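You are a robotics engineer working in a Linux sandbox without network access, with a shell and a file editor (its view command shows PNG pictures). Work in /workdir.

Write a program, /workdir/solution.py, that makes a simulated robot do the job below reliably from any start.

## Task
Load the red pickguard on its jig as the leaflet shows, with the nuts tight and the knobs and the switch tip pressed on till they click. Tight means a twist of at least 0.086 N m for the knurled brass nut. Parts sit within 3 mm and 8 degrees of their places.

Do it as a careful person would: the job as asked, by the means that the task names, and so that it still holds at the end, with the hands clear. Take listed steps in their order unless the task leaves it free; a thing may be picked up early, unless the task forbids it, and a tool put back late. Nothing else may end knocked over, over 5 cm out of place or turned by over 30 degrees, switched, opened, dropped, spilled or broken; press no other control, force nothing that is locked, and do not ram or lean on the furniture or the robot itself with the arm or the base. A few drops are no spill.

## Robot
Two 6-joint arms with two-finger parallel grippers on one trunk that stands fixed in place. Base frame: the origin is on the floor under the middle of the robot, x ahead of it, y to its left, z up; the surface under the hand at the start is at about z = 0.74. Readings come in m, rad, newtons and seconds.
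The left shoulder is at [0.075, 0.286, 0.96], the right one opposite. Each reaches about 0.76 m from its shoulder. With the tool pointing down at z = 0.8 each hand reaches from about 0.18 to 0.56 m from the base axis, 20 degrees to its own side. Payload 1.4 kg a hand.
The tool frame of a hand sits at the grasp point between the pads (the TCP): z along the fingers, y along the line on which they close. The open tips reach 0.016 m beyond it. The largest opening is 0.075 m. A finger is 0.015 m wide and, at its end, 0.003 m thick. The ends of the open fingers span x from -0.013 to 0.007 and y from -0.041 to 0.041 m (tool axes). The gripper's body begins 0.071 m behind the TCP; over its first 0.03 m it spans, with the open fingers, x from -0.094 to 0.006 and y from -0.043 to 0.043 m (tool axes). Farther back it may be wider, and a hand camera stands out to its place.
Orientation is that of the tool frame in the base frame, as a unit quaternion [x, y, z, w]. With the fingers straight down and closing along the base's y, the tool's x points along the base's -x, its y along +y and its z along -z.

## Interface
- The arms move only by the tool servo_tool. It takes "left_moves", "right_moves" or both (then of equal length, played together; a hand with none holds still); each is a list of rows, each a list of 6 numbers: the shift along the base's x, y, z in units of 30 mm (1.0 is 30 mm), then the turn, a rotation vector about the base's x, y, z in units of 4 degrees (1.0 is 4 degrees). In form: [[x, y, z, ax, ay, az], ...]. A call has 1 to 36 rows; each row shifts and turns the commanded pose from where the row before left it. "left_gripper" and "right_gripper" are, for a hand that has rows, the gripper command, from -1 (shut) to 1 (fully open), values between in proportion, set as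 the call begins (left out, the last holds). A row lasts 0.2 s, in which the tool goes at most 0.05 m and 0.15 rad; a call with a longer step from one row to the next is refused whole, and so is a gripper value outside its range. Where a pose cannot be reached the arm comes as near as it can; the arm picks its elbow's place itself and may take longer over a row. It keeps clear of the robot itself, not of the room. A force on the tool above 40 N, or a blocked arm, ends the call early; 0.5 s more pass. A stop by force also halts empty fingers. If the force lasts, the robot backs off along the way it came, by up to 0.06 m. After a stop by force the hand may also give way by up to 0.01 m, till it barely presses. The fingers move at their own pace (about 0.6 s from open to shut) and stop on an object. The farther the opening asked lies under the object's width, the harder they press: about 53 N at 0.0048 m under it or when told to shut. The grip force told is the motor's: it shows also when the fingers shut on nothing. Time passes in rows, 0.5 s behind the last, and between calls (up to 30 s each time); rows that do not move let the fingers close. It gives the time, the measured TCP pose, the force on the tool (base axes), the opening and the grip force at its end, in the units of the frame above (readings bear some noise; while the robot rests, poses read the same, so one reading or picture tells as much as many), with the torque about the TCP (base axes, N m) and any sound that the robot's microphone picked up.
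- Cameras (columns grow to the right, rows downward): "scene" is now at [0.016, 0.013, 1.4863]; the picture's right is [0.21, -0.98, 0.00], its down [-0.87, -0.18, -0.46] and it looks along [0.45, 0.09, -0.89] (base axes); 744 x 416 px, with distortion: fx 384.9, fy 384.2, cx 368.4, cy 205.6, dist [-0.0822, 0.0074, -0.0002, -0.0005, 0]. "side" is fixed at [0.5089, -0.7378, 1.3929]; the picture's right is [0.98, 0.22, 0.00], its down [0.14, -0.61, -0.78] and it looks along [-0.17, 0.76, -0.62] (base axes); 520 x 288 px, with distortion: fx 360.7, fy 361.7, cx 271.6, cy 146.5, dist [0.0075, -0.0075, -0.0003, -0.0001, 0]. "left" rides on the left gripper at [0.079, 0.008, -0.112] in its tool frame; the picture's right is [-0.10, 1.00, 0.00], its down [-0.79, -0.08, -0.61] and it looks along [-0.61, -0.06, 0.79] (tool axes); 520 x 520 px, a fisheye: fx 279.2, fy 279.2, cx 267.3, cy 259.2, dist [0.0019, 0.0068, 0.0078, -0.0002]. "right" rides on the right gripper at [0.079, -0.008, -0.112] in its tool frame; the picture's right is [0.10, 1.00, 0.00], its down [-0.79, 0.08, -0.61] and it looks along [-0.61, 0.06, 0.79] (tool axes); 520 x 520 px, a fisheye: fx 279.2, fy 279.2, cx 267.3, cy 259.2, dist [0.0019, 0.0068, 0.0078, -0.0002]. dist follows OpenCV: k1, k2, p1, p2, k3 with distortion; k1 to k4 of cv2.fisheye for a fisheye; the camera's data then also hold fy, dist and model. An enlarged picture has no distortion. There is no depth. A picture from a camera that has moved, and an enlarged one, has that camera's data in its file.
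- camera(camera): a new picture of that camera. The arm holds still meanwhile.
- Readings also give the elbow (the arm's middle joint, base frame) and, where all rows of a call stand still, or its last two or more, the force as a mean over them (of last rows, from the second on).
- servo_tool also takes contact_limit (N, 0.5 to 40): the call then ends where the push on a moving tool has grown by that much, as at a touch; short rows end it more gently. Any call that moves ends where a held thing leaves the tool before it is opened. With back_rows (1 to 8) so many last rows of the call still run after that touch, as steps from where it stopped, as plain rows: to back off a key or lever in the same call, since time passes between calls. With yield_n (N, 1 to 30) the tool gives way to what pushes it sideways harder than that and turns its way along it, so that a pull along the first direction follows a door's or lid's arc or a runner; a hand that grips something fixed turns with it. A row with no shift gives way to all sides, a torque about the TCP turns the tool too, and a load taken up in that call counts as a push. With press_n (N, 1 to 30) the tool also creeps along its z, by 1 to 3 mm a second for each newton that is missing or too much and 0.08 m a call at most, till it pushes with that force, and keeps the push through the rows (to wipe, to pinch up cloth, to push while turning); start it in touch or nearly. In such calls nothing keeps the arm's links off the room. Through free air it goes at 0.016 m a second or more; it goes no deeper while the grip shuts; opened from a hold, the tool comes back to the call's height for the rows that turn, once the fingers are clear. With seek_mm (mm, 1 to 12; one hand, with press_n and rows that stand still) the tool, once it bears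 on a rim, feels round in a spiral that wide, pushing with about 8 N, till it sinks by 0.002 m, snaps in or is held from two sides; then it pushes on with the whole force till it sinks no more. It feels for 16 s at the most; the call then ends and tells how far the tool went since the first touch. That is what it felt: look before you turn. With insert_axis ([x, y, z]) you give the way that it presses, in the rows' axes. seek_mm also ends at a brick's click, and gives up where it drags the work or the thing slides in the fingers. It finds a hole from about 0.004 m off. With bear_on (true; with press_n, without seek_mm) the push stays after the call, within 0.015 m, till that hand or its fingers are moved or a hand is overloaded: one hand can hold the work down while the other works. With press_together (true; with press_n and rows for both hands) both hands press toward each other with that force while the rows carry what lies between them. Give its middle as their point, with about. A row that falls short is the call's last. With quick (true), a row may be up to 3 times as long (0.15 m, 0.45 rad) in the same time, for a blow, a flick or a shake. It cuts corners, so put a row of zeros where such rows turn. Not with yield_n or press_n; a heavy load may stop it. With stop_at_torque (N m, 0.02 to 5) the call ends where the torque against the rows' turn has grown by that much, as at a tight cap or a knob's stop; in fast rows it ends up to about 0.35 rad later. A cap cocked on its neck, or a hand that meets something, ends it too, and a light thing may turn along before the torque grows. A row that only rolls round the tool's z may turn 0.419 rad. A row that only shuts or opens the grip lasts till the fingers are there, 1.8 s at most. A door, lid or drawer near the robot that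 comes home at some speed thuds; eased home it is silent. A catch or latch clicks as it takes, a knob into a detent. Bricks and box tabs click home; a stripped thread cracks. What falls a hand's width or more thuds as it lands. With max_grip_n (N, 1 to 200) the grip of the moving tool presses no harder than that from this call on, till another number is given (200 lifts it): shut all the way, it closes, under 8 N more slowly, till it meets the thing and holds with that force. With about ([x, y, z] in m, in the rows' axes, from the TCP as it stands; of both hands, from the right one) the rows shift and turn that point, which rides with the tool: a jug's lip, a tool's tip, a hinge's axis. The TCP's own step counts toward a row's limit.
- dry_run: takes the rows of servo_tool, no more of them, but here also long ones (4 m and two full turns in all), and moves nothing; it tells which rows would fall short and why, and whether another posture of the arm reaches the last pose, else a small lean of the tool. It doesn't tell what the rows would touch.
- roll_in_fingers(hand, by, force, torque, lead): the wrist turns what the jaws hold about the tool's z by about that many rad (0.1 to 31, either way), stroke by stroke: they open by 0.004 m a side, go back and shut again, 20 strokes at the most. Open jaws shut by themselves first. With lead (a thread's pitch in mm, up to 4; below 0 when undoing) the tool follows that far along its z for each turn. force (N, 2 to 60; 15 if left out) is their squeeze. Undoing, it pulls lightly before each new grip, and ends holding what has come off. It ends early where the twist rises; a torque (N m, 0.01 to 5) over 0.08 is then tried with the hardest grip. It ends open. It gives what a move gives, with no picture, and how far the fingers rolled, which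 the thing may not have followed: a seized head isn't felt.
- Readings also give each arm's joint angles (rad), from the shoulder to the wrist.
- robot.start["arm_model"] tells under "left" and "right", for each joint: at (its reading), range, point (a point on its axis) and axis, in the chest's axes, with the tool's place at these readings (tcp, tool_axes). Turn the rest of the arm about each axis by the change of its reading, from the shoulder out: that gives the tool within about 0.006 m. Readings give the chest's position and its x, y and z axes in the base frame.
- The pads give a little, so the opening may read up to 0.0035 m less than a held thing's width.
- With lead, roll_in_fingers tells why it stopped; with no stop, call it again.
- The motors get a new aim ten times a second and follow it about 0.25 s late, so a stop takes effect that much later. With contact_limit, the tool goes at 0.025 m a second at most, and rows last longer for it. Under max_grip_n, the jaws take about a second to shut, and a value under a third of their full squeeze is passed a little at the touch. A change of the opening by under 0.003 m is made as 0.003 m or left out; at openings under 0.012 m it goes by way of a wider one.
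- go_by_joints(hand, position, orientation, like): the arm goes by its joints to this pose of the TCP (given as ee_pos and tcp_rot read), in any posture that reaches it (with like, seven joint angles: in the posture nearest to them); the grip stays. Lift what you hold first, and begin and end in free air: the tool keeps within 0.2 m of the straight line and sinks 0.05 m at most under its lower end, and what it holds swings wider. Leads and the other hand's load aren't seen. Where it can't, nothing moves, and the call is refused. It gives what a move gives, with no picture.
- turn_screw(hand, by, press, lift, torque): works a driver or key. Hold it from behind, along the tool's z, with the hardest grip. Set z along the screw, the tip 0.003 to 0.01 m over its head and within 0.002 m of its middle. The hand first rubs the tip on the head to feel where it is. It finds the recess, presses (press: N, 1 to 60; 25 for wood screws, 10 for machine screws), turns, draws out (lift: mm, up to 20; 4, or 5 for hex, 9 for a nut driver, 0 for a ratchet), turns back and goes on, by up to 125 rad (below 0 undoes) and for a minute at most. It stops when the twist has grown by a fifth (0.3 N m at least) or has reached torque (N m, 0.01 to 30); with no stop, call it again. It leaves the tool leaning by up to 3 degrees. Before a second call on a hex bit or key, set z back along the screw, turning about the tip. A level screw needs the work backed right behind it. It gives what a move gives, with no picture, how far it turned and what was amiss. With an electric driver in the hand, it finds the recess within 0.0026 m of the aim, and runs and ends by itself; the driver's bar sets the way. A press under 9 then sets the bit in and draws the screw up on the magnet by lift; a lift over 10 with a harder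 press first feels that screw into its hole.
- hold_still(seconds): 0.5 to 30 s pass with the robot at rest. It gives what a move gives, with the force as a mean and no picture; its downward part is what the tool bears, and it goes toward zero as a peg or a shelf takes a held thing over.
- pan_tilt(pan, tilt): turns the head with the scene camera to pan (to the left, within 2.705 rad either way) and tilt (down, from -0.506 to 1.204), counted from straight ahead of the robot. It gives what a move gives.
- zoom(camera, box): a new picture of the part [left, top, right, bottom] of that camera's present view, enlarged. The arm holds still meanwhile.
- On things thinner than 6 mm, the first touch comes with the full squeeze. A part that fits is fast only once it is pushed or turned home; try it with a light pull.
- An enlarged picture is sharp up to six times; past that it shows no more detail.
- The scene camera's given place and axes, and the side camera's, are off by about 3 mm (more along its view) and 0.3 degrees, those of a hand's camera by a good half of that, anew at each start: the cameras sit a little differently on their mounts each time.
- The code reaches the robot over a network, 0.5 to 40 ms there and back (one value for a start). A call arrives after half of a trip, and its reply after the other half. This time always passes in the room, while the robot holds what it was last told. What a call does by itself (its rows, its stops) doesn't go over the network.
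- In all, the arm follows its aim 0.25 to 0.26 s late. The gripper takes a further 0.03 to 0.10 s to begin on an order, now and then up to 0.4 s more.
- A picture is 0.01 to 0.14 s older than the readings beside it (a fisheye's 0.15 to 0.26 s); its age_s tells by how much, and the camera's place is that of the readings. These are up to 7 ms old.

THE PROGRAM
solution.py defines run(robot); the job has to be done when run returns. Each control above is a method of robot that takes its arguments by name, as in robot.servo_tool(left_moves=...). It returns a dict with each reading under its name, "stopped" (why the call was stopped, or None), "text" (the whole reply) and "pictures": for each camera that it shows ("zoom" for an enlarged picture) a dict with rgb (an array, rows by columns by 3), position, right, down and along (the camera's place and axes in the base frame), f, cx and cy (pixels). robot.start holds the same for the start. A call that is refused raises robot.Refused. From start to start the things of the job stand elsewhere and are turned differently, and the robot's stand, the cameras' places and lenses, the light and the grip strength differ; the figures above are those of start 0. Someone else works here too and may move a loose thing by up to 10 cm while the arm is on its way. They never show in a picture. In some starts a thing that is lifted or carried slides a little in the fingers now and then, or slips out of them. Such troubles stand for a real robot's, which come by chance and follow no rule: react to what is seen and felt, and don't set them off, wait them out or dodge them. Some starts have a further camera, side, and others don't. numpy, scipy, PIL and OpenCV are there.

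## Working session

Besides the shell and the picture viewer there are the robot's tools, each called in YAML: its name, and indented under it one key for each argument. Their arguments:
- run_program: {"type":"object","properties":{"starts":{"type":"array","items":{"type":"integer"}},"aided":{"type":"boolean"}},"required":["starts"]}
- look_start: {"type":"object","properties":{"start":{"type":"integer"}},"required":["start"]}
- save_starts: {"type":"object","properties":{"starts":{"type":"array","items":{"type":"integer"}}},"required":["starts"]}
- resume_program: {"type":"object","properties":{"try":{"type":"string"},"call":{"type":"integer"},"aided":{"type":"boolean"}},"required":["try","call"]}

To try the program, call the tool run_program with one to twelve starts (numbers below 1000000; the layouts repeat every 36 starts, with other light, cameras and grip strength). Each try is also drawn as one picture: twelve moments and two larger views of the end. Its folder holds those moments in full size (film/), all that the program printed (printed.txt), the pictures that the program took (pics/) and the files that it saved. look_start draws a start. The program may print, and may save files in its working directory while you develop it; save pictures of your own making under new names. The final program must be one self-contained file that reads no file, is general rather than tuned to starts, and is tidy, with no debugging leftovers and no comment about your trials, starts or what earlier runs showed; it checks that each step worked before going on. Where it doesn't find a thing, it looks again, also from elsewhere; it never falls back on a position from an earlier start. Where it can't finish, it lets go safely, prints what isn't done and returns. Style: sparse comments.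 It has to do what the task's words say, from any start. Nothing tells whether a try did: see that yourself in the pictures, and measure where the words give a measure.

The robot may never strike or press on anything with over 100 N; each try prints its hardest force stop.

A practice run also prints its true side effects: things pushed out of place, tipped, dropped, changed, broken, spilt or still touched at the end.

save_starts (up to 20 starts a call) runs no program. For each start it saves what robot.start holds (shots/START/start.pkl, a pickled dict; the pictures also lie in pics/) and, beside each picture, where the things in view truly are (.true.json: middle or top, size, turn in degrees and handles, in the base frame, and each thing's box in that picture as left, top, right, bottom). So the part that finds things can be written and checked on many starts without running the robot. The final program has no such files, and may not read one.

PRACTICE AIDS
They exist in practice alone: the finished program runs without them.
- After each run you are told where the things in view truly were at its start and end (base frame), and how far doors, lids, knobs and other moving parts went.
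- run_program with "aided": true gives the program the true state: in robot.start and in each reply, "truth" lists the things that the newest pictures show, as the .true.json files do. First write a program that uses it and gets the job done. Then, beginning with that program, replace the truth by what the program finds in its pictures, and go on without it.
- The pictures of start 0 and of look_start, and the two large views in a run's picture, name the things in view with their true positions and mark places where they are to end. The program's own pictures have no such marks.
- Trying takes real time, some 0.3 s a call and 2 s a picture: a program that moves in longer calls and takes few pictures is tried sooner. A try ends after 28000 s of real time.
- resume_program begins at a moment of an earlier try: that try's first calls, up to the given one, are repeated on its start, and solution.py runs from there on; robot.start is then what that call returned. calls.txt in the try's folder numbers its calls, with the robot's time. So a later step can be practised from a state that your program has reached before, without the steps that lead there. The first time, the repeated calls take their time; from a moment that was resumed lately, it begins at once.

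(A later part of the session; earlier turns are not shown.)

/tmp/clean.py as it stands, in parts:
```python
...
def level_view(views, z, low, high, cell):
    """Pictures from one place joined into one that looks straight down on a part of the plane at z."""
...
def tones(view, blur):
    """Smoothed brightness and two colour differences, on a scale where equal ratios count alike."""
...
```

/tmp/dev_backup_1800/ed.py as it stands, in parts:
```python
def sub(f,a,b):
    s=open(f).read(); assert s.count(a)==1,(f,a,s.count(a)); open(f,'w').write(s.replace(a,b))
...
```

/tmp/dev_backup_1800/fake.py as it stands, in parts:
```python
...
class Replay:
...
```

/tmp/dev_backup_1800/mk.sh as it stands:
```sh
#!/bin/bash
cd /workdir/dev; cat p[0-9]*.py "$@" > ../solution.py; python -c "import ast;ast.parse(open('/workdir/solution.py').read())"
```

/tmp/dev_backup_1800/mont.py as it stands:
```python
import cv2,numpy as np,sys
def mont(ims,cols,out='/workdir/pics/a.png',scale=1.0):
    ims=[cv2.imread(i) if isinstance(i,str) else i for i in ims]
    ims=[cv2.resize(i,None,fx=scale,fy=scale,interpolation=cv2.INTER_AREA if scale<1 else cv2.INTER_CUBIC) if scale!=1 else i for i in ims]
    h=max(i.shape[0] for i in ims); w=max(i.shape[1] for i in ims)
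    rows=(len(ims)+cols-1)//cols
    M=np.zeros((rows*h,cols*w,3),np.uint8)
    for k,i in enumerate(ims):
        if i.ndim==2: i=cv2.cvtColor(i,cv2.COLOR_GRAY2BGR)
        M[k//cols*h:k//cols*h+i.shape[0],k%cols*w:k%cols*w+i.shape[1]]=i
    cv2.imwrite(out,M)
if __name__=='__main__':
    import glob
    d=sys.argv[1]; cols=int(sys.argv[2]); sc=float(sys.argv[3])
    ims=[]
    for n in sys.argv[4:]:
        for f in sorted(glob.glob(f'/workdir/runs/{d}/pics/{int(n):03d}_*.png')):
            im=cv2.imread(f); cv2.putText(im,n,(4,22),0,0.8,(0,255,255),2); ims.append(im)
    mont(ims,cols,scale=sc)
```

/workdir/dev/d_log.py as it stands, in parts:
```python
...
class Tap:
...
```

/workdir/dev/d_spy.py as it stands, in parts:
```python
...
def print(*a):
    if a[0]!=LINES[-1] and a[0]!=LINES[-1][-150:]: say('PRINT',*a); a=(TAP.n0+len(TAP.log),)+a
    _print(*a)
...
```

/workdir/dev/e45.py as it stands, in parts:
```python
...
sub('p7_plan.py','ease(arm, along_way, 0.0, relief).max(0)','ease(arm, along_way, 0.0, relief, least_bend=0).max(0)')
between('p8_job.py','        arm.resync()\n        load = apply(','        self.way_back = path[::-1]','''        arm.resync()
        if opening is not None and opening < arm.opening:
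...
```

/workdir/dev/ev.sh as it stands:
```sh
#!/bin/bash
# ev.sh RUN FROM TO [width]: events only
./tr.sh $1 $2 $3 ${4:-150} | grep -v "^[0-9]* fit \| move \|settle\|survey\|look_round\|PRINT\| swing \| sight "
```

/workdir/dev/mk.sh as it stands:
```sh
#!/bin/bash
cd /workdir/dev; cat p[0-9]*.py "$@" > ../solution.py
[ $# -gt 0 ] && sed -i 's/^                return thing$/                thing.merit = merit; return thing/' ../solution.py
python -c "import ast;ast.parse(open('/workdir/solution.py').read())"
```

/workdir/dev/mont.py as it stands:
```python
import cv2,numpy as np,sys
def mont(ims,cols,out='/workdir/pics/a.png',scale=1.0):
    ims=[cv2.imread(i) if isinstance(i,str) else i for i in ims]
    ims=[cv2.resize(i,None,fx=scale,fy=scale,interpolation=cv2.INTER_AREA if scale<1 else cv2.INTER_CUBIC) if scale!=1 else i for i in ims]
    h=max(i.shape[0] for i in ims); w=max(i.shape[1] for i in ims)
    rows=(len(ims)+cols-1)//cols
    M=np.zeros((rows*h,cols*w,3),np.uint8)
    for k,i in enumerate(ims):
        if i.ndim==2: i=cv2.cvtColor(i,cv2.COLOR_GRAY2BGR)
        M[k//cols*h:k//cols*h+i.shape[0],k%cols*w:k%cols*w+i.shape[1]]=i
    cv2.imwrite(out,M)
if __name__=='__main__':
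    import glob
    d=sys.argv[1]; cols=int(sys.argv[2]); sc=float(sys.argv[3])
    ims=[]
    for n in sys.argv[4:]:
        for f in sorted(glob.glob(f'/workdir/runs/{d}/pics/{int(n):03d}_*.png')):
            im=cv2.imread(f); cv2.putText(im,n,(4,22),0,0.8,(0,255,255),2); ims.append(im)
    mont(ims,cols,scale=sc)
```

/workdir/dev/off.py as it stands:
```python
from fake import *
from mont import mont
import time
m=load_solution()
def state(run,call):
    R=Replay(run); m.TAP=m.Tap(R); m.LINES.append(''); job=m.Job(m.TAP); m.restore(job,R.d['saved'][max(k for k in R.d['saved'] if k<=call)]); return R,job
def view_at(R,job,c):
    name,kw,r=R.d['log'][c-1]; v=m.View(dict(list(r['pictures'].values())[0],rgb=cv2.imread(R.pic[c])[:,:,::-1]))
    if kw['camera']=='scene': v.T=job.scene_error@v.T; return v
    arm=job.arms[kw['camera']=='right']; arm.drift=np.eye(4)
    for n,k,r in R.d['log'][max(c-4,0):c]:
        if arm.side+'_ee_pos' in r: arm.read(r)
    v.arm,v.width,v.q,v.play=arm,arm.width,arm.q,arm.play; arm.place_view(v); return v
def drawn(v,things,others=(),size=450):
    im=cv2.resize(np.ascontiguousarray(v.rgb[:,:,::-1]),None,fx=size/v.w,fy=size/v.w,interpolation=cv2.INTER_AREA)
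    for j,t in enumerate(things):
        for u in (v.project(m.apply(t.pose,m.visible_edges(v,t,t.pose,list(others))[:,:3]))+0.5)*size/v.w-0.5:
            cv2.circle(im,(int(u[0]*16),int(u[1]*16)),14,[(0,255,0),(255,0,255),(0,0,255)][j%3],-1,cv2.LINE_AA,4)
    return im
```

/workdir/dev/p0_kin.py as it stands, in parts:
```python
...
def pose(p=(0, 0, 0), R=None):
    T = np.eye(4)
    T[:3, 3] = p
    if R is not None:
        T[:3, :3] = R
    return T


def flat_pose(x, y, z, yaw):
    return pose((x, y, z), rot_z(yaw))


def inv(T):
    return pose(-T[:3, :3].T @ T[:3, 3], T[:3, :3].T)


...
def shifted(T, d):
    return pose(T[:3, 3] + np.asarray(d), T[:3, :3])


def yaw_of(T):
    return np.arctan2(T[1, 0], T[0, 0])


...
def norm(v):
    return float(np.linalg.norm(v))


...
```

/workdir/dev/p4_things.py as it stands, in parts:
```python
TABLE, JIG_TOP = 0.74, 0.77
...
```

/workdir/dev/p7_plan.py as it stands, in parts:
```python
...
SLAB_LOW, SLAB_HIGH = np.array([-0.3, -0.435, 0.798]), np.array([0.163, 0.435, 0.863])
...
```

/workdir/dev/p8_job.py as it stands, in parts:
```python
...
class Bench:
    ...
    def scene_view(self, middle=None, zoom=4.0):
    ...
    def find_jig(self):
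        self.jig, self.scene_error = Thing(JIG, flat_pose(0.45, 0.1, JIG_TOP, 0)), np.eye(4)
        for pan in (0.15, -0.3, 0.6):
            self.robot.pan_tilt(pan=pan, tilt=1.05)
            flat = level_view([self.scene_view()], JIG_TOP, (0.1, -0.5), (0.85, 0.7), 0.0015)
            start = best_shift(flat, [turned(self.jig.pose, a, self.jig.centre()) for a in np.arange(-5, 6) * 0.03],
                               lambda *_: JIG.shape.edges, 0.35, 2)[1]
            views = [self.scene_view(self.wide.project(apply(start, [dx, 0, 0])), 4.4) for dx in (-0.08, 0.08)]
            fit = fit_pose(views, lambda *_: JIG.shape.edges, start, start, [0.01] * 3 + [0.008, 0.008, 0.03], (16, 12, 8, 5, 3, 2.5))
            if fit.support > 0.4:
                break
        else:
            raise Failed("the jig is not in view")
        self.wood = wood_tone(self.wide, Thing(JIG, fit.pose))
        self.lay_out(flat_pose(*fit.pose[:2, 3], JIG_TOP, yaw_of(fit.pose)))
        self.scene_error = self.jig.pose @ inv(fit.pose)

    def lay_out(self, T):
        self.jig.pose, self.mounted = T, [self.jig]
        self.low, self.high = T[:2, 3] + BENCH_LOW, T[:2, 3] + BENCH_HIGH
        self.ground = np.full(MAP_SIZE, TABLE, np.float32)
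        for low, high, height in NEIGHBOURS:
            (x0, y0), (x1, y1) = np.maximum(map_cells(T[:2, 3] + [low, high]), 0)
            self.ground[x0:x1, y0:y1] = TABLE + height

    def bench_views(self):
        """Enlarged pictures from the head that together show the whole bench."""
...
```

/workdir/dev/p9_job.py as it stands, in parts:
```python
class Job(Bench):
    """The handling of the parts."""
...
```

View /workdir/pics/a.png

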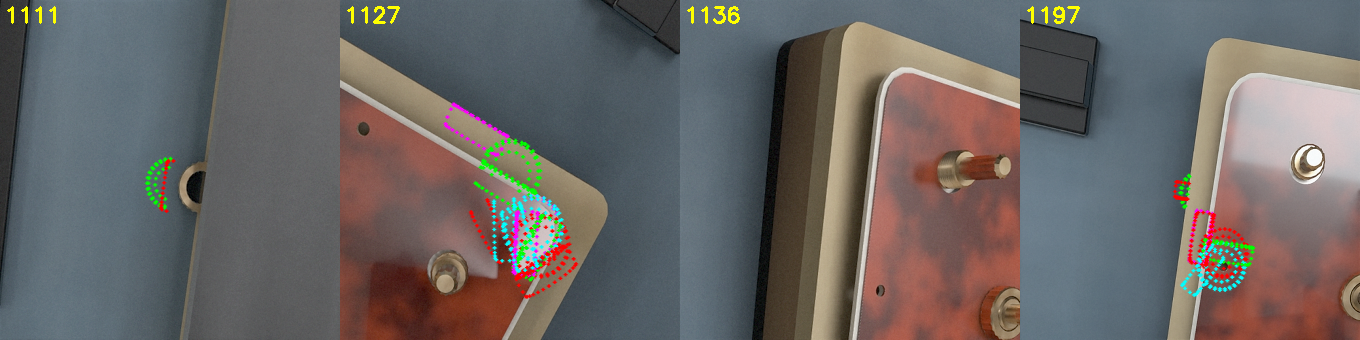

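```bash
cd /workdir/dev; grep -n "^def \|^class \|    def " p1_cam.py p2_shape.py p3_fit.py p5_find.py p5_g_detect.py | cut -c1-170; sed -n '/^def level_view/,/^def /p' p*.py | head -30;  sed -n '/^def fit_pose/,/^def /p' p3_fit.py
```

```text
p1_cam.py:3:class View:
p1_cam.py:6:    def __init__(self, data):
p1_cam.py:17:    def pixels(self, pts):
p1_cam.py:32:    def project(self, pts):
p1_cam.py:35:    def inside(self, uv, border=0):
p1_cam.py:39:    def on_plane(self, uv, z):
p1_cam.py:45:    def sample(self, uv, image=None):
p1_cam.py:53:def level_view(views, z, low, high, cell):
p2_shape.py:6:def ring(r, n=24, centre=(0, 0), start=0.0):
p2_shape.py:11:def rectangle(x0, x1, y0, y1):
p2_shape.py:15:def box(length, width):
p2_shape.py:19:def stadium(length, width, n=10):
p2_shape.py:25:def tapered(half_length, half_width, straight, end):
p2_shape.py:30:def placed(outline, x, y, degrees=0.0):
p2_shape.py:34:def raised(outline, z):
p2_shape.py:38:def loft(*levels):
p2_shape.py:42:def prism(outline, z0, z1):
p2_shape.py:46:def lathe(*profile, n=28):
p2_shape.py:50:def unit(v):
p2_shape.py:54:def line_samples(a, b, step, polarity, face1, face2, crease):
p2_shape.py:62:def mark(outline, z, polarity=0, step=2.0, closed=True, face=(0, 0, 1)):
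p2_shape.py:69:def side_normals(body):
p2_shape.py:73:def body_edges(body, step, creases):
p2_shape.py:87:class Solid:
p2_shape.py:90:    def __init__(self, corners):
p2_shape.py:95:    def distance(self, pts):
p2_shape.py:98:    def hides(self, eye, pts, grow=-0.00005):
p2_shape.py:106:class Shape:
p2_shape.py:109:    def __init__(self, bodies, marks=(), bulk=(), step=2.0, creases=True):
p2_shape.py:115:    def measure(self):
p2_shape.py:120:    def moved(self, T):
p2_shape.py:129:    def hides(self, eye, pts, grow=-0.00005):
p2_shape.py:136:    def shown(self, eye):
p3_fit.py:3:def tones(view, blur):
p3_fit.py:13:def image_edges(view, C, samples):
p3_fit.py:21:def contrast(gradient, polarity):
p3_fit.py:26:def find_edges(view, uv, normal, polarity, reach):
p3_fit.py:44:def nudge(x):
p3_fit.py:48:def difference(A, B):
p3_fit.py:57:def fit_pose(views, edges, start, prior, sigma, reaches=(10, 6, 4, 2.5, 2.5), scatter=3.0):
p3_fit.py:92:def edge_maps(view, cell):
p3_fit.py:107:def shift_scores(view, T, samples, cell, span):
p5_find.py:3:def out_of_view(view, pts, things):
p5_find.py:16:def visible_edges(view, thing, T, others):
p5_find.py:23:def by_its_board(view, pot, things, span):
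p5_find.py:38:def carried(edges, T):
p5_find.py:42:def best_shift(view, poses, edges, reach, cell=3):
p5_find.py:59:def turned(T, angle, about):
p5_find.py:63:def world_prior(T, shift, turn):
p5_find.py:69:def fit_thing(view, thing, others, sigma, reaches, start=None):
p5_g_detect.py:3:def silhouette(view, shape, T, corner=(0, 0), size=None):
p5_g_detect.py:11:def widened(mask, cells):
p5_g_detect.py:15:def running_median(image, reach, axis):
p5_g_detect.py:21:def standing_out(flat, bare):
p5_g_detect.py:31:def window(image, centre, half):
p5_g_detect.py:35:def match_kind(flat, odd, kind, level, uv, span):
p5_g_detect.py:58:def wood_tone(view, jig):
p5_g_detect.py:63:def colour_misfit(view, thing, wood):
p5_g_detect.py:72:def green_beside(view, thing):
p5_g_detect.py:82:def in_view(flat, view, things, level, support):
p5_g_detect.py:99:def find_parts(views, low, high, wanted, kinds, things, wood, support=None):
p5_g_detect.py:107:    def rate(name, x, y, w, h, area):
p5_g_detect.py:121:    def lacking(kind):
p5_g_detect.py:124:    def best_match(kind):
p5_g_detect.py:142:def attitudes(kind, roll):
p5_g_detect.py:150:def find_any_way(views, kind, point, levels, reach, others):
p5_g_detect.py:155:    def outline(view, T):
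p5_g_detect.py:158:    def fitted(T, reaches=(12, 8, 5, 3)):
p5_g_detect.py:161:    def best(count):
def level_view(views, z, low, high, cell):
    """Pictures from one place joined into one that looks straight down on a part of the plane at z."""
    eye = views[0].T[:3, 3]
    rows, columns = np.ceil((np.array(high) - low) / cell).astype(int)
    flat = View(dict(rgb=np.zeros((rows, columns, 3), np.uint8), position=eye, right=[0, -1, 0], down=[-1, 0, 0],
                     along=[0, 0, -1], f=(eye[2] - z) / cell, cx=(high[1] - eye[1]) / cell, cy=(high[0] - eye[0]) / cell))
    pts = flat.on_plane(np.stack(np.meshgrid(np.arange(columns), np.arange(rows)), -1), z).astype(np.float32)
    total, weights = np.zeros((rows, columns, 3), np.float32), np.zeros((rows, columns), np.float32)
    for view in views:
        uv = view.project(pts).astype(np.float32)
        weight = np.clip(np.minimum(uv, [view.w - 1, view.h - 1] - uv).min(-1), 0, 40).astype(np.float32) ** 2
        total += view.sample(uv) * weight[..., None]
        weights += weight
    flat.rgb, flat.covered = (total / np.maximum(weights, 1e-6)[..., None] + 0.5).astype(np.uint8), weights > 0
    flat.cell = cell
    return flat


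MM = 0.001


def ring(r, n=24, centre=(0, 0), start=0.0):
def fit_pose(views, edges, start, prior, sigma, reaches=(10, 6, 4, 2.5, 2.5), scatter=3.0):
    """Moves a pose till its edges lie on those in the pictures, held near prior by sigma.

    edges(view, pose) gives the samples that can be seen; sigma is in the prior's axes."""
    T = start
    stiffness = np.diag(1 / np.array(sigma, float) ** 2) if np.ndim(sigma) == 1 else sigma
    support, count, info = 0.0, 0, np.zeros((6, 6))
    for reach in reaches:
        found = []
        for view in views:
            samples = edges(view, T)
            uv, normal = image_edges(view, inv(view.T) @ T, samples)
            keep = view.inside(uv, 3)
            if keep.sum() > 3:
                samples, uv, normal = samples[keep], uv[keep], normal[keep]
                offset, strength = find_edges(view, uv, normal, samples[:, 6], reach)
                C = inv(view.T) @ T
                slopes = [((view.pixels(apply(C @ nudge(d), samples[:, :3])) - uv) * normal).sum(1) / 1e-5
                          for d in np.eye(6) * 1e-5]
                found.append(np.column_stack([offset, strength] + slopes))
        if not found:
            break
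        found = np.vstack(found)
        offset, strength, J = found[:, 0], found[:, 1], found[:, 2:]
        pull, x = difference(T, prior), np.zeros(6)
        for width in reach * np.array([1.0, 0.6, 0.4, 0.3, 0.25, 0.25]):
            weight = strength ** 2 / (1 + ((offset - J @ x) / width) ** 2) ** 2 / (scatter * reach * 0.15) ** 2
            info = (J * weight[:, None]).T @ J
            x = np.linalg.solve(info + stiffness, J.T @ (weight * offset) + stiffness @ pull)
        T = T @ nudge(x)
        fair = np.maximum(1.0, 0.00025 * np.linalg.norm(J[:, :3], axis=1))
        support, count = float(np.mean(strength * np.exp(-0.5 * ((offset - J @ x) / fair) ** 2))), len(found)
    return Fit(T, support, count, info)


def edge_maps(view, cell):
```

```bash
cd /workdir/dev; cat > t86.py <<'E'
from off import *
import re,os
ims=[]
for run in sorted(os.listdir('../runs')):
    if not run.startswith(('044','042')) or run=='044_start225': continue
    R=Replay(run); m.TAP=m.Tap(R); m.LINES.append(''); job=m.Job(m.TAP)
    R.i=2; job.find_jig(); views=job.bench_views(); J=job.jig.pose[:3,3]
    flat=m.level_view(views,0.863,(0.143,-0.2),(0.183,0.2),0.0005)
    t=m.tones(flat,0.7); ok=cv2.erode(flat.covered.astype(np.uint8),np.ones((7,7)))>0
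    g=np.linalg.norm(np.gradient(t,axis=0),axis=-1)*ok; prof=g.sum(1)/np.maximum(ok.sum(1),1)
    xs=183-np.arange(len(prof))*0.5; i=prof.argmax()
    true=[373,423,473,523][np.abs(np.array([373,423,473,523])-J[0]*1000).argmin()]
    pk=[(xs[j],round(float(prof[j]),2)) for j in range(1,len(prof)-1) if prof[j]>0.25*prof.max() and prof[j]>=prof[j-1:j+2].max()]
    print(run,'frame error %.1f'%(J[0]*1000-true),'edge',xs[i],'diff %.1f'%(xs[i]-(J[0]*1000-true)),'cover %.2f'%ok[i].mean(),[(float(a),b) for a,b in pk])
    if len(ims)<8: ims.append(flat.rgb[:,:,::-1])
cv2.imwrite('/workdir/pics/a.png',np.vstack(ims))
E
python t86.py
```

```text
Traceback (most recent call last):
  File "/workdir/dev/t86.py", line 7, in <module>
    R.i=2; job.find_jig(); views=job.bench_views(); J=job.jig.pose[:3,3]
           ~~~~~~~~~~~~^^
  File "/workdir/solution.py", line 1608, in find_jig
    self.robot.pan_tilt(pan=pan, tilt=1.05)
    ~~~~~~~~~~~~~~~~~~~^^^^^^^^^^^^^^^^^^^^
  File "/workdir/solution.py", line 2463, in call
    r = getattr(s._r, name)(**kw); s.t = r.get('time', s.t); s.truth = r.get('truth') or s.truth
  File "/workdir/dev/fake.py", line 18, in call
    if s.i>=len(s.d['log']) or s.d['log'][s.i][0]!=name: raise Diverged(f'call {s.i+1}: {name}')
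                                                         ^^^^^^^^^^^^^^^^^^^^^^^^^^^^^^^^^^^^^^^
fake.Diverged: call 3: pan_tilt
```

View /workdir/pics/a.png

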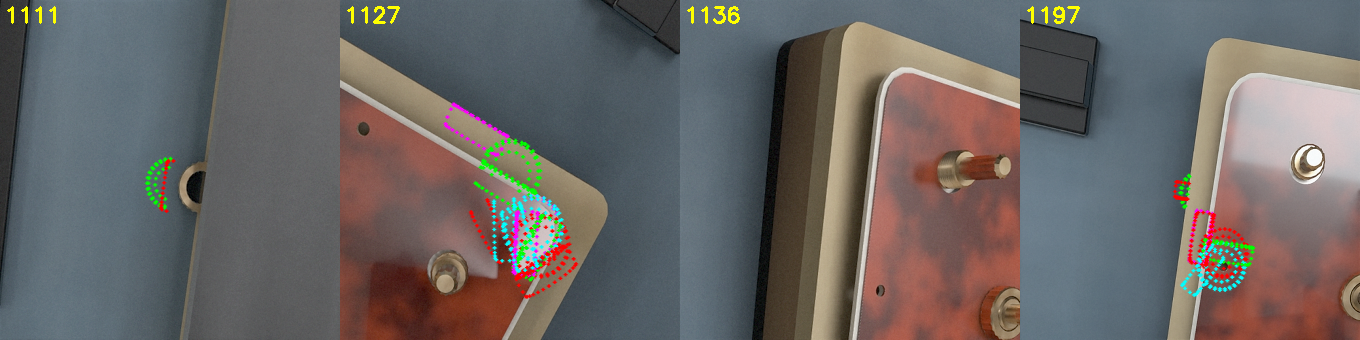

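```bash
cd /workdir/dev; sed -i "s/R.i=2; job.find_jig(); views=job.bench_views();/R.i=[n for n,_,_ in R.d['log']].index('pan_tilt'); job.find_jig(); job.wide.T=job.scene_error@job.wide.T; views=[job.wide];/" t86.py; python t86.py
```

```text
042_start180 frame error 6.8 edge 170.0 diff 163.2 cover 1.00 [(179.5, 0.03), (177.5, 0.02), (170.0, 0.05)]
042_start181 frame error -2.7 edge 166.5 diff 169.2 cover 1.00 [(179.5, 0.07), (166.5, 0.12), (159.5, 0.06)]
042_start182 frame error 5.7 edge 169.5 diff 163.8 cover 1.00 [(176.0, 0.05), (173.5, 0.06), (169.5, 0.08)]
042_start183 frame error -3.4 edge 159.5 diff 162.9 cover 1.00 [(169.0, 0.04), (166.5, 0.05), (159.5, 0.08)]
042_start186 frame error 1.8 edge 171.5 diff 169.7 cover 1.00 [(171.5, 0.12), (166.5, 0.03), (164.5, 0.06)]
042_start188 frame error -1.0 edge 161.5 diff 162.5 cover 1.00 [(170.5, 0.03), (168.0, 0.04), (161.5, 0.07)]
042_start189 frame error 2.5 edge 165.0 diff 162.5 cover 1.00 [(165.0, 0.05)]
042_start191 frame error 4.9 edge 173.0 diff 168.1 cover 1.00 [(173.0, 0.11), (168.0, 0.03)]
042_start193 frame error -3.0 edge 160.0 diff 163.0 cover 1.00 [(170.5, 0.05), (168.5, 0.06), (160.0, 0.07)]
042_start194 frame error 4.7 edge 173.0 diff 168.3 cover 1.00 [(173.0, 0.13), (167.5, 0.04)]
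042_start195 frame error 2.3 edge 165.0 diff 162.7 cover 1.00 [(181.5, 0.01), (179.5, 0.01), (178.0, 0.01), (174.0, 0.01), (171.5, 0.01), (165.0, 0.03)]
042_start197 frame error -3.1 edge 160.5 diff 163.6 cover 1.00 [(178.5, 0.01), (170.0, 0.01), (160.5, 0.03)]
044_start18 frame error -1.4 edge 167.0 diff 168.4 cover 1.00 [(180.5, 0.07), (167.0, 0.12), (160.5, 0.05)]
044_start19 frame error -4.9 edge 158.0 diff 162.9 cover 1.00 [(180.0, 0.01), (171.0, 0.01), (158.0, 0.03)]
044_start20 frame error -6.2 edge 157.0 diff 163.2 cover 1.00 [(168.0, 0.02), (165.0, 0.03), (157.0, 0.05)]
044_start21 frame error -0.9 edge 168.0 diff 168.9 cover 1.00 [(181.5, 0.06), (168.0, 0.1), (162.0, 0.03)]
044_start216 frame error -7.8 edge 157.5 diff 165.3 cover 1.00 [(182.0, 0.04), (167.5, 0.03), (165.0, 0.02), (157.5, 0.05), (154.5, 0.03)]
044_start218 frame error 0.9 edge 164.0 diff 163.1 cover 1.00 [(174.0, 0.05), (172.0, 0.06), (164.0, 0.07)]
044_start22 frame error -2.6 edge 166.0 diff 168.6 cover 1.00 [(179.5, 0.08), (166.0, 0.12), (159.5, 0.04)]
044_start221 frame error -1.5 edge 162.0 diff 163.5 cover 1.00 [(172.5, 0.03), (170.0, 0.03), (162.0, 0.06)]
044_start23 frame error -5.9 edge 157.0 diff 162.9 cover 1.00 [(179.0, 0.01), (172.5, 0.01), (167.5, 0.01), (157.0, 0.03)]
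044_start24 frame error -0.3 edge 169.5 diff 169.8 cover 1.00 [(182.0, 0.05), (169.5, 0.12), (163.0, 0.04)]
044_start25 frame error 4.0 edge 172.5 diff 168.5 cover 1.00 [(172.5, 0.11), (167.0, 0.03)]
```

View /workdir/pics/a.png

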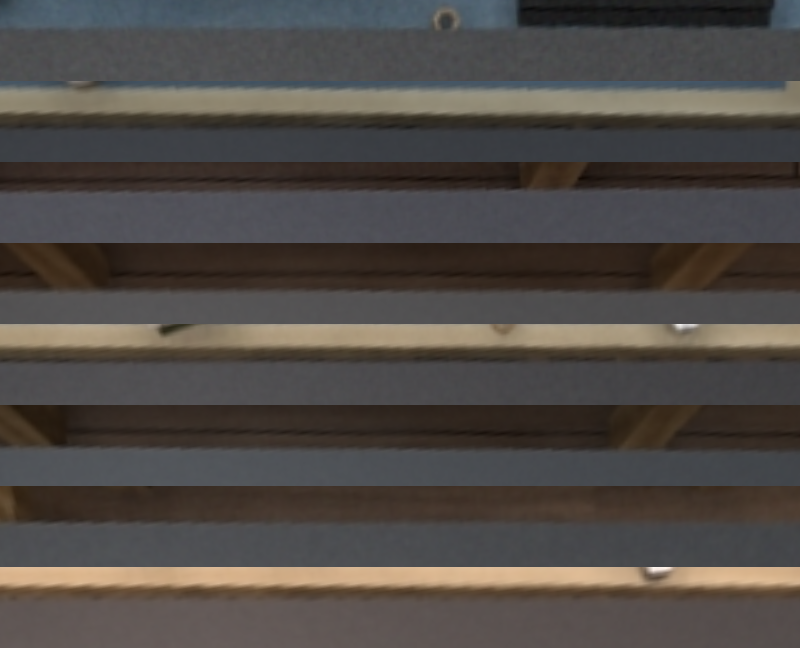

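```bash
cd /workdir/dev; python - <<'E'
from ed import *
f='p8_job.py'
sub(f,'''        self.lay_out(flat_pose(*fit.pose[:2, 3], JIG_TOP, yaw_of(fit.pose)))
        self.scene_error = self.jig.pose @ inv(fit.pose)
''','''        level = flat_pose(*fit.pose[:2, 3], JIG_TOP, yaw_of(fit.pose))
        self.scene_error = level @ inv(fit.pose)
        self.lay_out(shifted(level, [-self.platform_shift(), 0, 0]))
        self.scene_error = self.jig.pose @ inv(fit.pose)

    def platform_shift(self):
        """How much farther out than it is the head sees the edge of the robot's platform, the first one from the robot's side."""
        flat = level_view([self.scene_view()], SLAB_HIGH[2], (SLAB_HIGH[0] - 0.015, -0.2), (SLAB_HIGH[0] + 0.015, 0.2), 0.0005)
        steps = np.linalg.norm(np.diff(np.median(tones(flat, 0.7), 1), axis=0), axis=1)[::-1]
        peaks = np.flatnonzero((steps[:-1] > max(0.008, 0.15 * steps.max())) & (steps[:-1] > steps[1:]))
        return 0.0005 * (peaks[0] + 1.5) - 0.015 if len(peaks) else 0.0
''')
E
./mk.sh d_log.py d_spy.py d_main.py
cat > t86.py <<'E'
from off import *
import re,os
out=[]
for run in sorted(os.listdir('../runs')):
    if not run.startswith(('044','042','041','039')): continue
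    R=Replay(run); m.TAP=m.Tap(R); m.LINES.append(''); job=m.Job(m.TAP)
    R.i=[n for n,_,_ in R.d['log']].index('pan_tilt'); job.find_jig(); J=job.jig.pose[:3,3]
    true=[373,423,473,523][np.abs(np.array([373,423,473,523])-J[0]*1000).argmin()]
    out.append(round(float(J[0]*1000-true),1))
print(out)
E
python t86.py; ./ev.sh 044_start20 125 345 170 | grep -v "grip (\|see_held\|descend\|feel \|SEATED" | head -60
```

```text
[0.5, 0.2, 1.1, 0.6, 0.2, 0.9, -0.2, 0.4, 0.1, 0.8, 0.2, 0.1, 0.1, -0.0, 0.9, -0.7, 0.7, -0.1, -0.2, -0.0, 0.7, 0.1, 0.5, 0.1, 0.6, 0.6, -0.6, -0.1, 1.1, 0.7, 0.2, -0.3, 0.2, -0.0, 0.0, -0.9, 1.4, 0.8, 0.0, 0.4, 0.4, 0.2, 0.6, 0.8, 0.6, -0.2, -0.0, -0.2]
127 STEP 2 coil
127 PICK coil right [546.5,-69.7,740.0] w 14.0 lean 42 via [276.8,298.7]
133 FAILED Failed('the coil is not where it was') 
144 find_guard (0) [([490.0,399.0,760.9],[-0.1,0.1,-0.3])]
144 STEP 2 coil
148 at_rest (0) coil [549.9,-128.4,749.0] tilt 0 sup 0.75
148 inspect (4) coil [549.9,-128.5,740.0] 92
148 PICK coil right [549.9,-128.5,740.0] w 65.6 lean 42 via [276.8,298.7]
168 ! servo_tool stopped in row 6 (right hand): the held thing left the tool; the commanded pose is now the measured one
168 FAILED Failed('the right arm was stopped on its way') 
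182 find_guard (0) [([490.0,399.0,760.9],[-0.1,0.1,-0.3])]
182 STEP 2 coil
186 at_rest (0) coil [545.8,-133.3,749.1] tilt 0 sup 0.75
186 inspect (4) coil [545.8,-133.3,740.1] 98
186 PICK coil right [545.8,-133.3,740.1] w 65.6 lean 42 via [276.8,298.7]
212 carry_over (7) CARRIED
212 PICK coil left [276.5,297.9,740.0] w 14.0 lean -12 final
226 ! servo_tool stopped in row 6 (left hand): the held thing left the tool; the commanded pose is now the measured one
226 FAILED Failed('the left arm was stopped on its way') 
239 find_guard (0) [([490.0,399.0,760.8],[-0.1,0.1,-0.3])]
239 STEP 2 coil
242 at_rest (0) coil [285.3,293.4,748.2] tilt 0 sup 0.74
242 inspect (3) coil [285.3,293.4,739.2] 176
242 PICK coil left [285.3,293.4,739.2] w 14.0 lean -12 final
271 STEP 3 coil
271 PICK coil right [638.7,-197.2,740.0] w 21.0 lean 42 via [276.8,298.7]
298 at_rest (0) coil [283.0,300.0,748.6] tilt 0 sup 0.77
298 inspect (5) coil [283.0,300.0,739.6] 75
298 carry_over (12) CARRIED
298 PICK coil left [283.0,300.0,739.6] w 14.0 lean -0 final
309 ! servo_tool stopped in row 6 (left hand): the held thing left the tool; the commanded pose is now the measured one
309 FAILED Failed('the left arm was stopped') 
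322 find_guard (0) [([490.0,399.0,760.9],[-0.1,0.1,-0.3])]
322 STEP 3 coil
325 at_rest (0) coil [289.6,302.8,748.5] tilt 0 sup 0.76
325 inspect (3) coil [289.6,302.8,739.5] 77
325 PICK coil left [289.6,302.8,739.5] w 14.0 lean -12 final
```

```bash
cd /workdir/dev && ls && wc -l p*.py && cat mk.sh ev.sh tr.sh
```

```text
arm.pkl
armfit.py
armfit2.py
ba.pkl
ba_all.pkl
ba_all.py
ba_guard.py
ba_jig.py
ba_part.py
bak
calviews.pkl
crop.py
d_log.py
d_main.py
d_spy.py
d_sw.py
d_truth.py
d_x1.py
d_x10.py
d_x2.py
d_x3.py
d_x4.py
d_x5.py
d_x6.py
d_x7.py
d_x8.py
d_x9.py
det.pkl
e1.py
e2.py
e3.py
e4.py
e40.py
e41.py
e42.py
e43.py
e44.py
e45.py
e46.py
e_drop.py
e_guard.py
e_near.py
ed.py
edit40.py
ev.sh
fake.py
fg.py
fing.py
fingerfit.pkl
guardviews.pkl
harvest.py
hv.py
ins.sh
jt.py
kin0.py
last.py
lay
lever.pkl
lf.py
lib.py
lib.sh
logs.py
med.pkl
mk.sh
mont.py
moves.pkl
off.py
old
old038.py
p0_kin.py
p1_cam.py
p2_shape.py
p3_fit.py
p4_things.py
p5_find.py
p5_g_detect.py
p6_arm.py
p7_plan.py
p8_job.py
p9_job.py
p9z_run.py
res.py
sight.pkl
smoke.py
snap.py
st1.py
st2.py
st3.py
st4.py
st5.py
sv.py
t1.py
t10.py
t11.py
t2.py
t20.py
t21.py
t22.py
t23.py
t24.py
t25.py
t26.py
t27.py
t28.py
t29.py
t3.py
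t30.py
t31.py
t32.py
t33.py
t34.py
t35.py
t4.py
t40.py
t41.py
t42.py
t43.py
t44.py
t45.py
t46.py
t47.py
t48.py
t49.py
t5.py
t50.py
t51.py
t52.py
t53.py
t54.py
t55.py
t56.py
t57.py
t58.py
t59.py
t6.py
t60.py
t61.py
t62.py
t63.py
t64.py
t65.py
t66.py
t67.py
t67b.py
t68.py
t69.py
t7.py
t70.py
t71.py
t72.py
t73.py
t74.py
t75.py
t76.py
t77.py
t78.py
t79.py
t8.py
t80.py
t81.py
t82.py
t83.py
t84.py
t85.py
t86.py
t9.py
t_kin.py
tip.sh
tr.sh
x1.py
x2.py
x3.py
x4.py
x5.py
x6.py
x7.py
x8.py
x_base.py
   143 p0_kin.py
    68 p1_cam.py
   141 p2_shape.py
   118 p3_fit.py
   212 p4_things.py
    71 p5_find.py
   177 p5_g_detect.py
   285 p6_arm.py
   306 p7_plan.py
   436 p8_job.py
   518 p9_job.py
    11 p9z_run.py
  2486 total
#!/bin/bash
cd /workdir/dev; cat p[0-9]*.py "$@" > ../solution.py
[ $# -gt 0 ] && sed -i 's/^                return thing$/                thing.merit = merit; return thing/' ../solution.py
python -c "import ast;ast.parse(open('/workdir/solution.py').read())"
#!/bin/bash
# ev.sh RUN FROM TO [width]: events only
./tr.sh $1 $2 $3 ${4:-150} | grep -v "^[0-9]* fit \| move \|settle\|survey\|look_round\|PRINT\| swing \| sight "
#!/bin/bash
# tr.sh RUN FROM TO [width]
awk -v a=$2 -v b=$3 '$1>=a && $1<=b' /workdir/runs/$1/trace.txt | sed -E 's/ +/ /g; s/, /,/g; s/^([0-9]+) [0-9]+ /\1 /' | cut -c1-${4:-170}
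```

```bash
cd /workdir/dev && ./ev.sh 044_start20 440 622 170
```

```text
440 see_held sup 0.77 n 111 [-0.0,-0.0,-0.0] [-0.1,0.2,0.1]
444 feel True -0.9,-0.1,-1.9 -0.5,0.3,-3.3 [0.0,0.5,-0.0]
445 descend (1) f 1.5 above 0.5 z -5.5 F [0.6,0.2,3.2] 
446 see_held sup 0.75 n 98 [0.2,-0.0,-0.1] [0.1,-0.1,-0.1]
448 grip (1) 28.8
450 check_seated (1) SEATED cover [-1.2,0.3,0.0] [-0.0,-0.0,0.1]
450 STEP 6 cover
450 PICK cover right [689.3,-125.7,740.0] w 26.0 lean 42 via [326.8,-211.3]
471 grip (1) 0.0
472 grip (1) 0.0
472 FAILED Failed('the fingers did not close on the cover') 
475 grip (1) 10.9
486 find_guard (0) [([490.0,399.0,760.9],[-0.1,0.1,-0.3])]
486 STEP 6 cover
490 at_rest (0) cover [707.6,-107.8,750.6] tilt 0 sup 0.80
490 inspect (4) cover [707.6,-107.8,741.6] 14
490 PICK cover right [707.6,-107.8,741.6] w 18.4 lean 50 via [276.8,298.7]
492 grip (1) 32.2
498 grip (1) 18.3
499 grip (1) 17.7
501 see_held sup 0.79 n 104 [-0.1,0.1,-0.0] [-0.1,0.0,-0.4]
503 ! servo_tool heard: thud | stopped in row 16 (right hand): the held thing left the tool; the commanded pose is now the measured one
503 FAILED Failed('the right arm was stopped on its way') 
506 grip (1) 10.9
516 find_guard (0) [([490.0,399.0,760.9],[-0.1,0.1,-0.3])]
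519 at_rest (0) lying cover [469.4,-237.3,749.9] tilt 0 sup 0.25
522 at_rest (0) lying cover [478.8,-237.2,749.8] tilt 0 sup 0.30
522 any_way (0) lying cover [478.8,-237.2,749.8] tilt 0 sup 0.39
522 inspect (6) lying cover [478.8,-237.2,740.5] -1
522 STEP 6 cover
525 at_rest (0) lying cover [496.0,-240.4,749.4] tilt 0 sup 0.37
528 at_rest (0) cover [495.2,-240.7,750.2] tilt 0 sup 0.34
528 any_way (0) lying cover [496.0,-240.4,749.4] tilt 0 sup 0.35
528 FAILED Failed('the cover is not where it was') 
538 find_guard (0) [([490.0,399.0,760.9],[-0.1,0.1,-0.3])]
542 at_rest (0) lying cover [498.9,-240.3,749.4] tilt 0 sup 0.40
545 at_rest (0) lying cover [498.5,-240.4,749.4] tilt 0 sup 0.40
545 any_way (0) lying cover [498.5,-240.4,749.4] tilt 0 sup 0.41
545 inspect (7) lying cover [498.5,-240.3,740.1] -0
545 STEP 6 cover
548 at_rest (0) cover [485.3,-240.6,750.1] tilt 0 sup 0.35
551 at_rest (0) cover [485.3,-240.6,750.1] tilt 0 sup 0.35
551 any_way (0) cover [485.3,-240.6,750.1] tilt 0 sup 0.28
551 FAILED Failed('the cover is not where it was') 
561 find_guard (0) [([490.0,399.0,760.8],[-0.1,0.1,-0.3])]
565 at_rest (0) lying cover [500.5,-240.6,749.5] tilt 0 sup 0.41
568 at_rest (0) lying cover [505.2,-240.6,749.5] tilt 0 sup 0.40
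568 any_way (0) PROPPED cover [506.4,-240.5,757.7] tilt 93 sup 0.41
568 inspect (7) cover [506.4,-240.5,746.9] -0
568 STEP 6 cover
571 at_rest (0) cover [495.8,-240.8,750.4] tilt 0 sup 0.34
574 at_rest (0) cover [495.8,-240.8,750.4] tilt 0 sup 0.34
574 any_way (0) PROPPED cover [496.9,-240.1,750.5] tilt 93 sup 0.35
574 FAILED Failed('the cover is not where it was') 
584 find_guard (0) [([490.0,399.0,760.9],[-0.1,0.1,-0.3])]
588 at_rest (0) lying cover [499.4,-240.9,749.4] tilt 0 sup 0.40
591 at_rest (0) lying cover [499.3,-240.9,749.5] tilt 0 sup 0.41
591 any_way (0) PROPPED cover [501.6,-240.8,749.5] tilt 84 sup 0.44
591 inspect (7) cover [501.6,-240.8,739.2] 0
591 STEP 6 cover
594 at_rest (0) cover [495.5,-240.8,750.1] tilt 0 sup 0.34
597 at_rest (0) cover [495.5,-240.8,750.1] tilt 0 sup 0.34
597 any_way (0) PROPPED cover [499.2,-240.0,748.3] tilt 93 sup 0.31
597 FAILED Failed('the cover is not where it was') 
607 find_guard (0) [([490.0,399.0,760.9],[-0.1,0.1,-0.3])]
611 at_rest (0) lying cover [499.3,-240.5,749.4] tilt 0 sup 0.41
614 at_rest (0) lying cover [499.6,-240.6,749.5] tilt 0 sup 0.41
614 any_way (0) lying cover [499.6,-240.6,749.5] tilt 0 sup 0.38
614 inspect (7) lying cover [499.6,-240.6,740.2] -0
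614 STEP 6 cover
617 at_rest (0) cover [485.0,-240.9,750.2] tilt 0 sup 0.34
620 at_rest (0) cover [495.4,-240.9,750.2] tilt 0 sup 0.34
620 any_way (0) PROPPED cover [499.1,-240.0,747.6] tilt 93 sup 0.33
620 FAILED Failed('the cover is not where it was') 
622 real 1256 cpu 385
```

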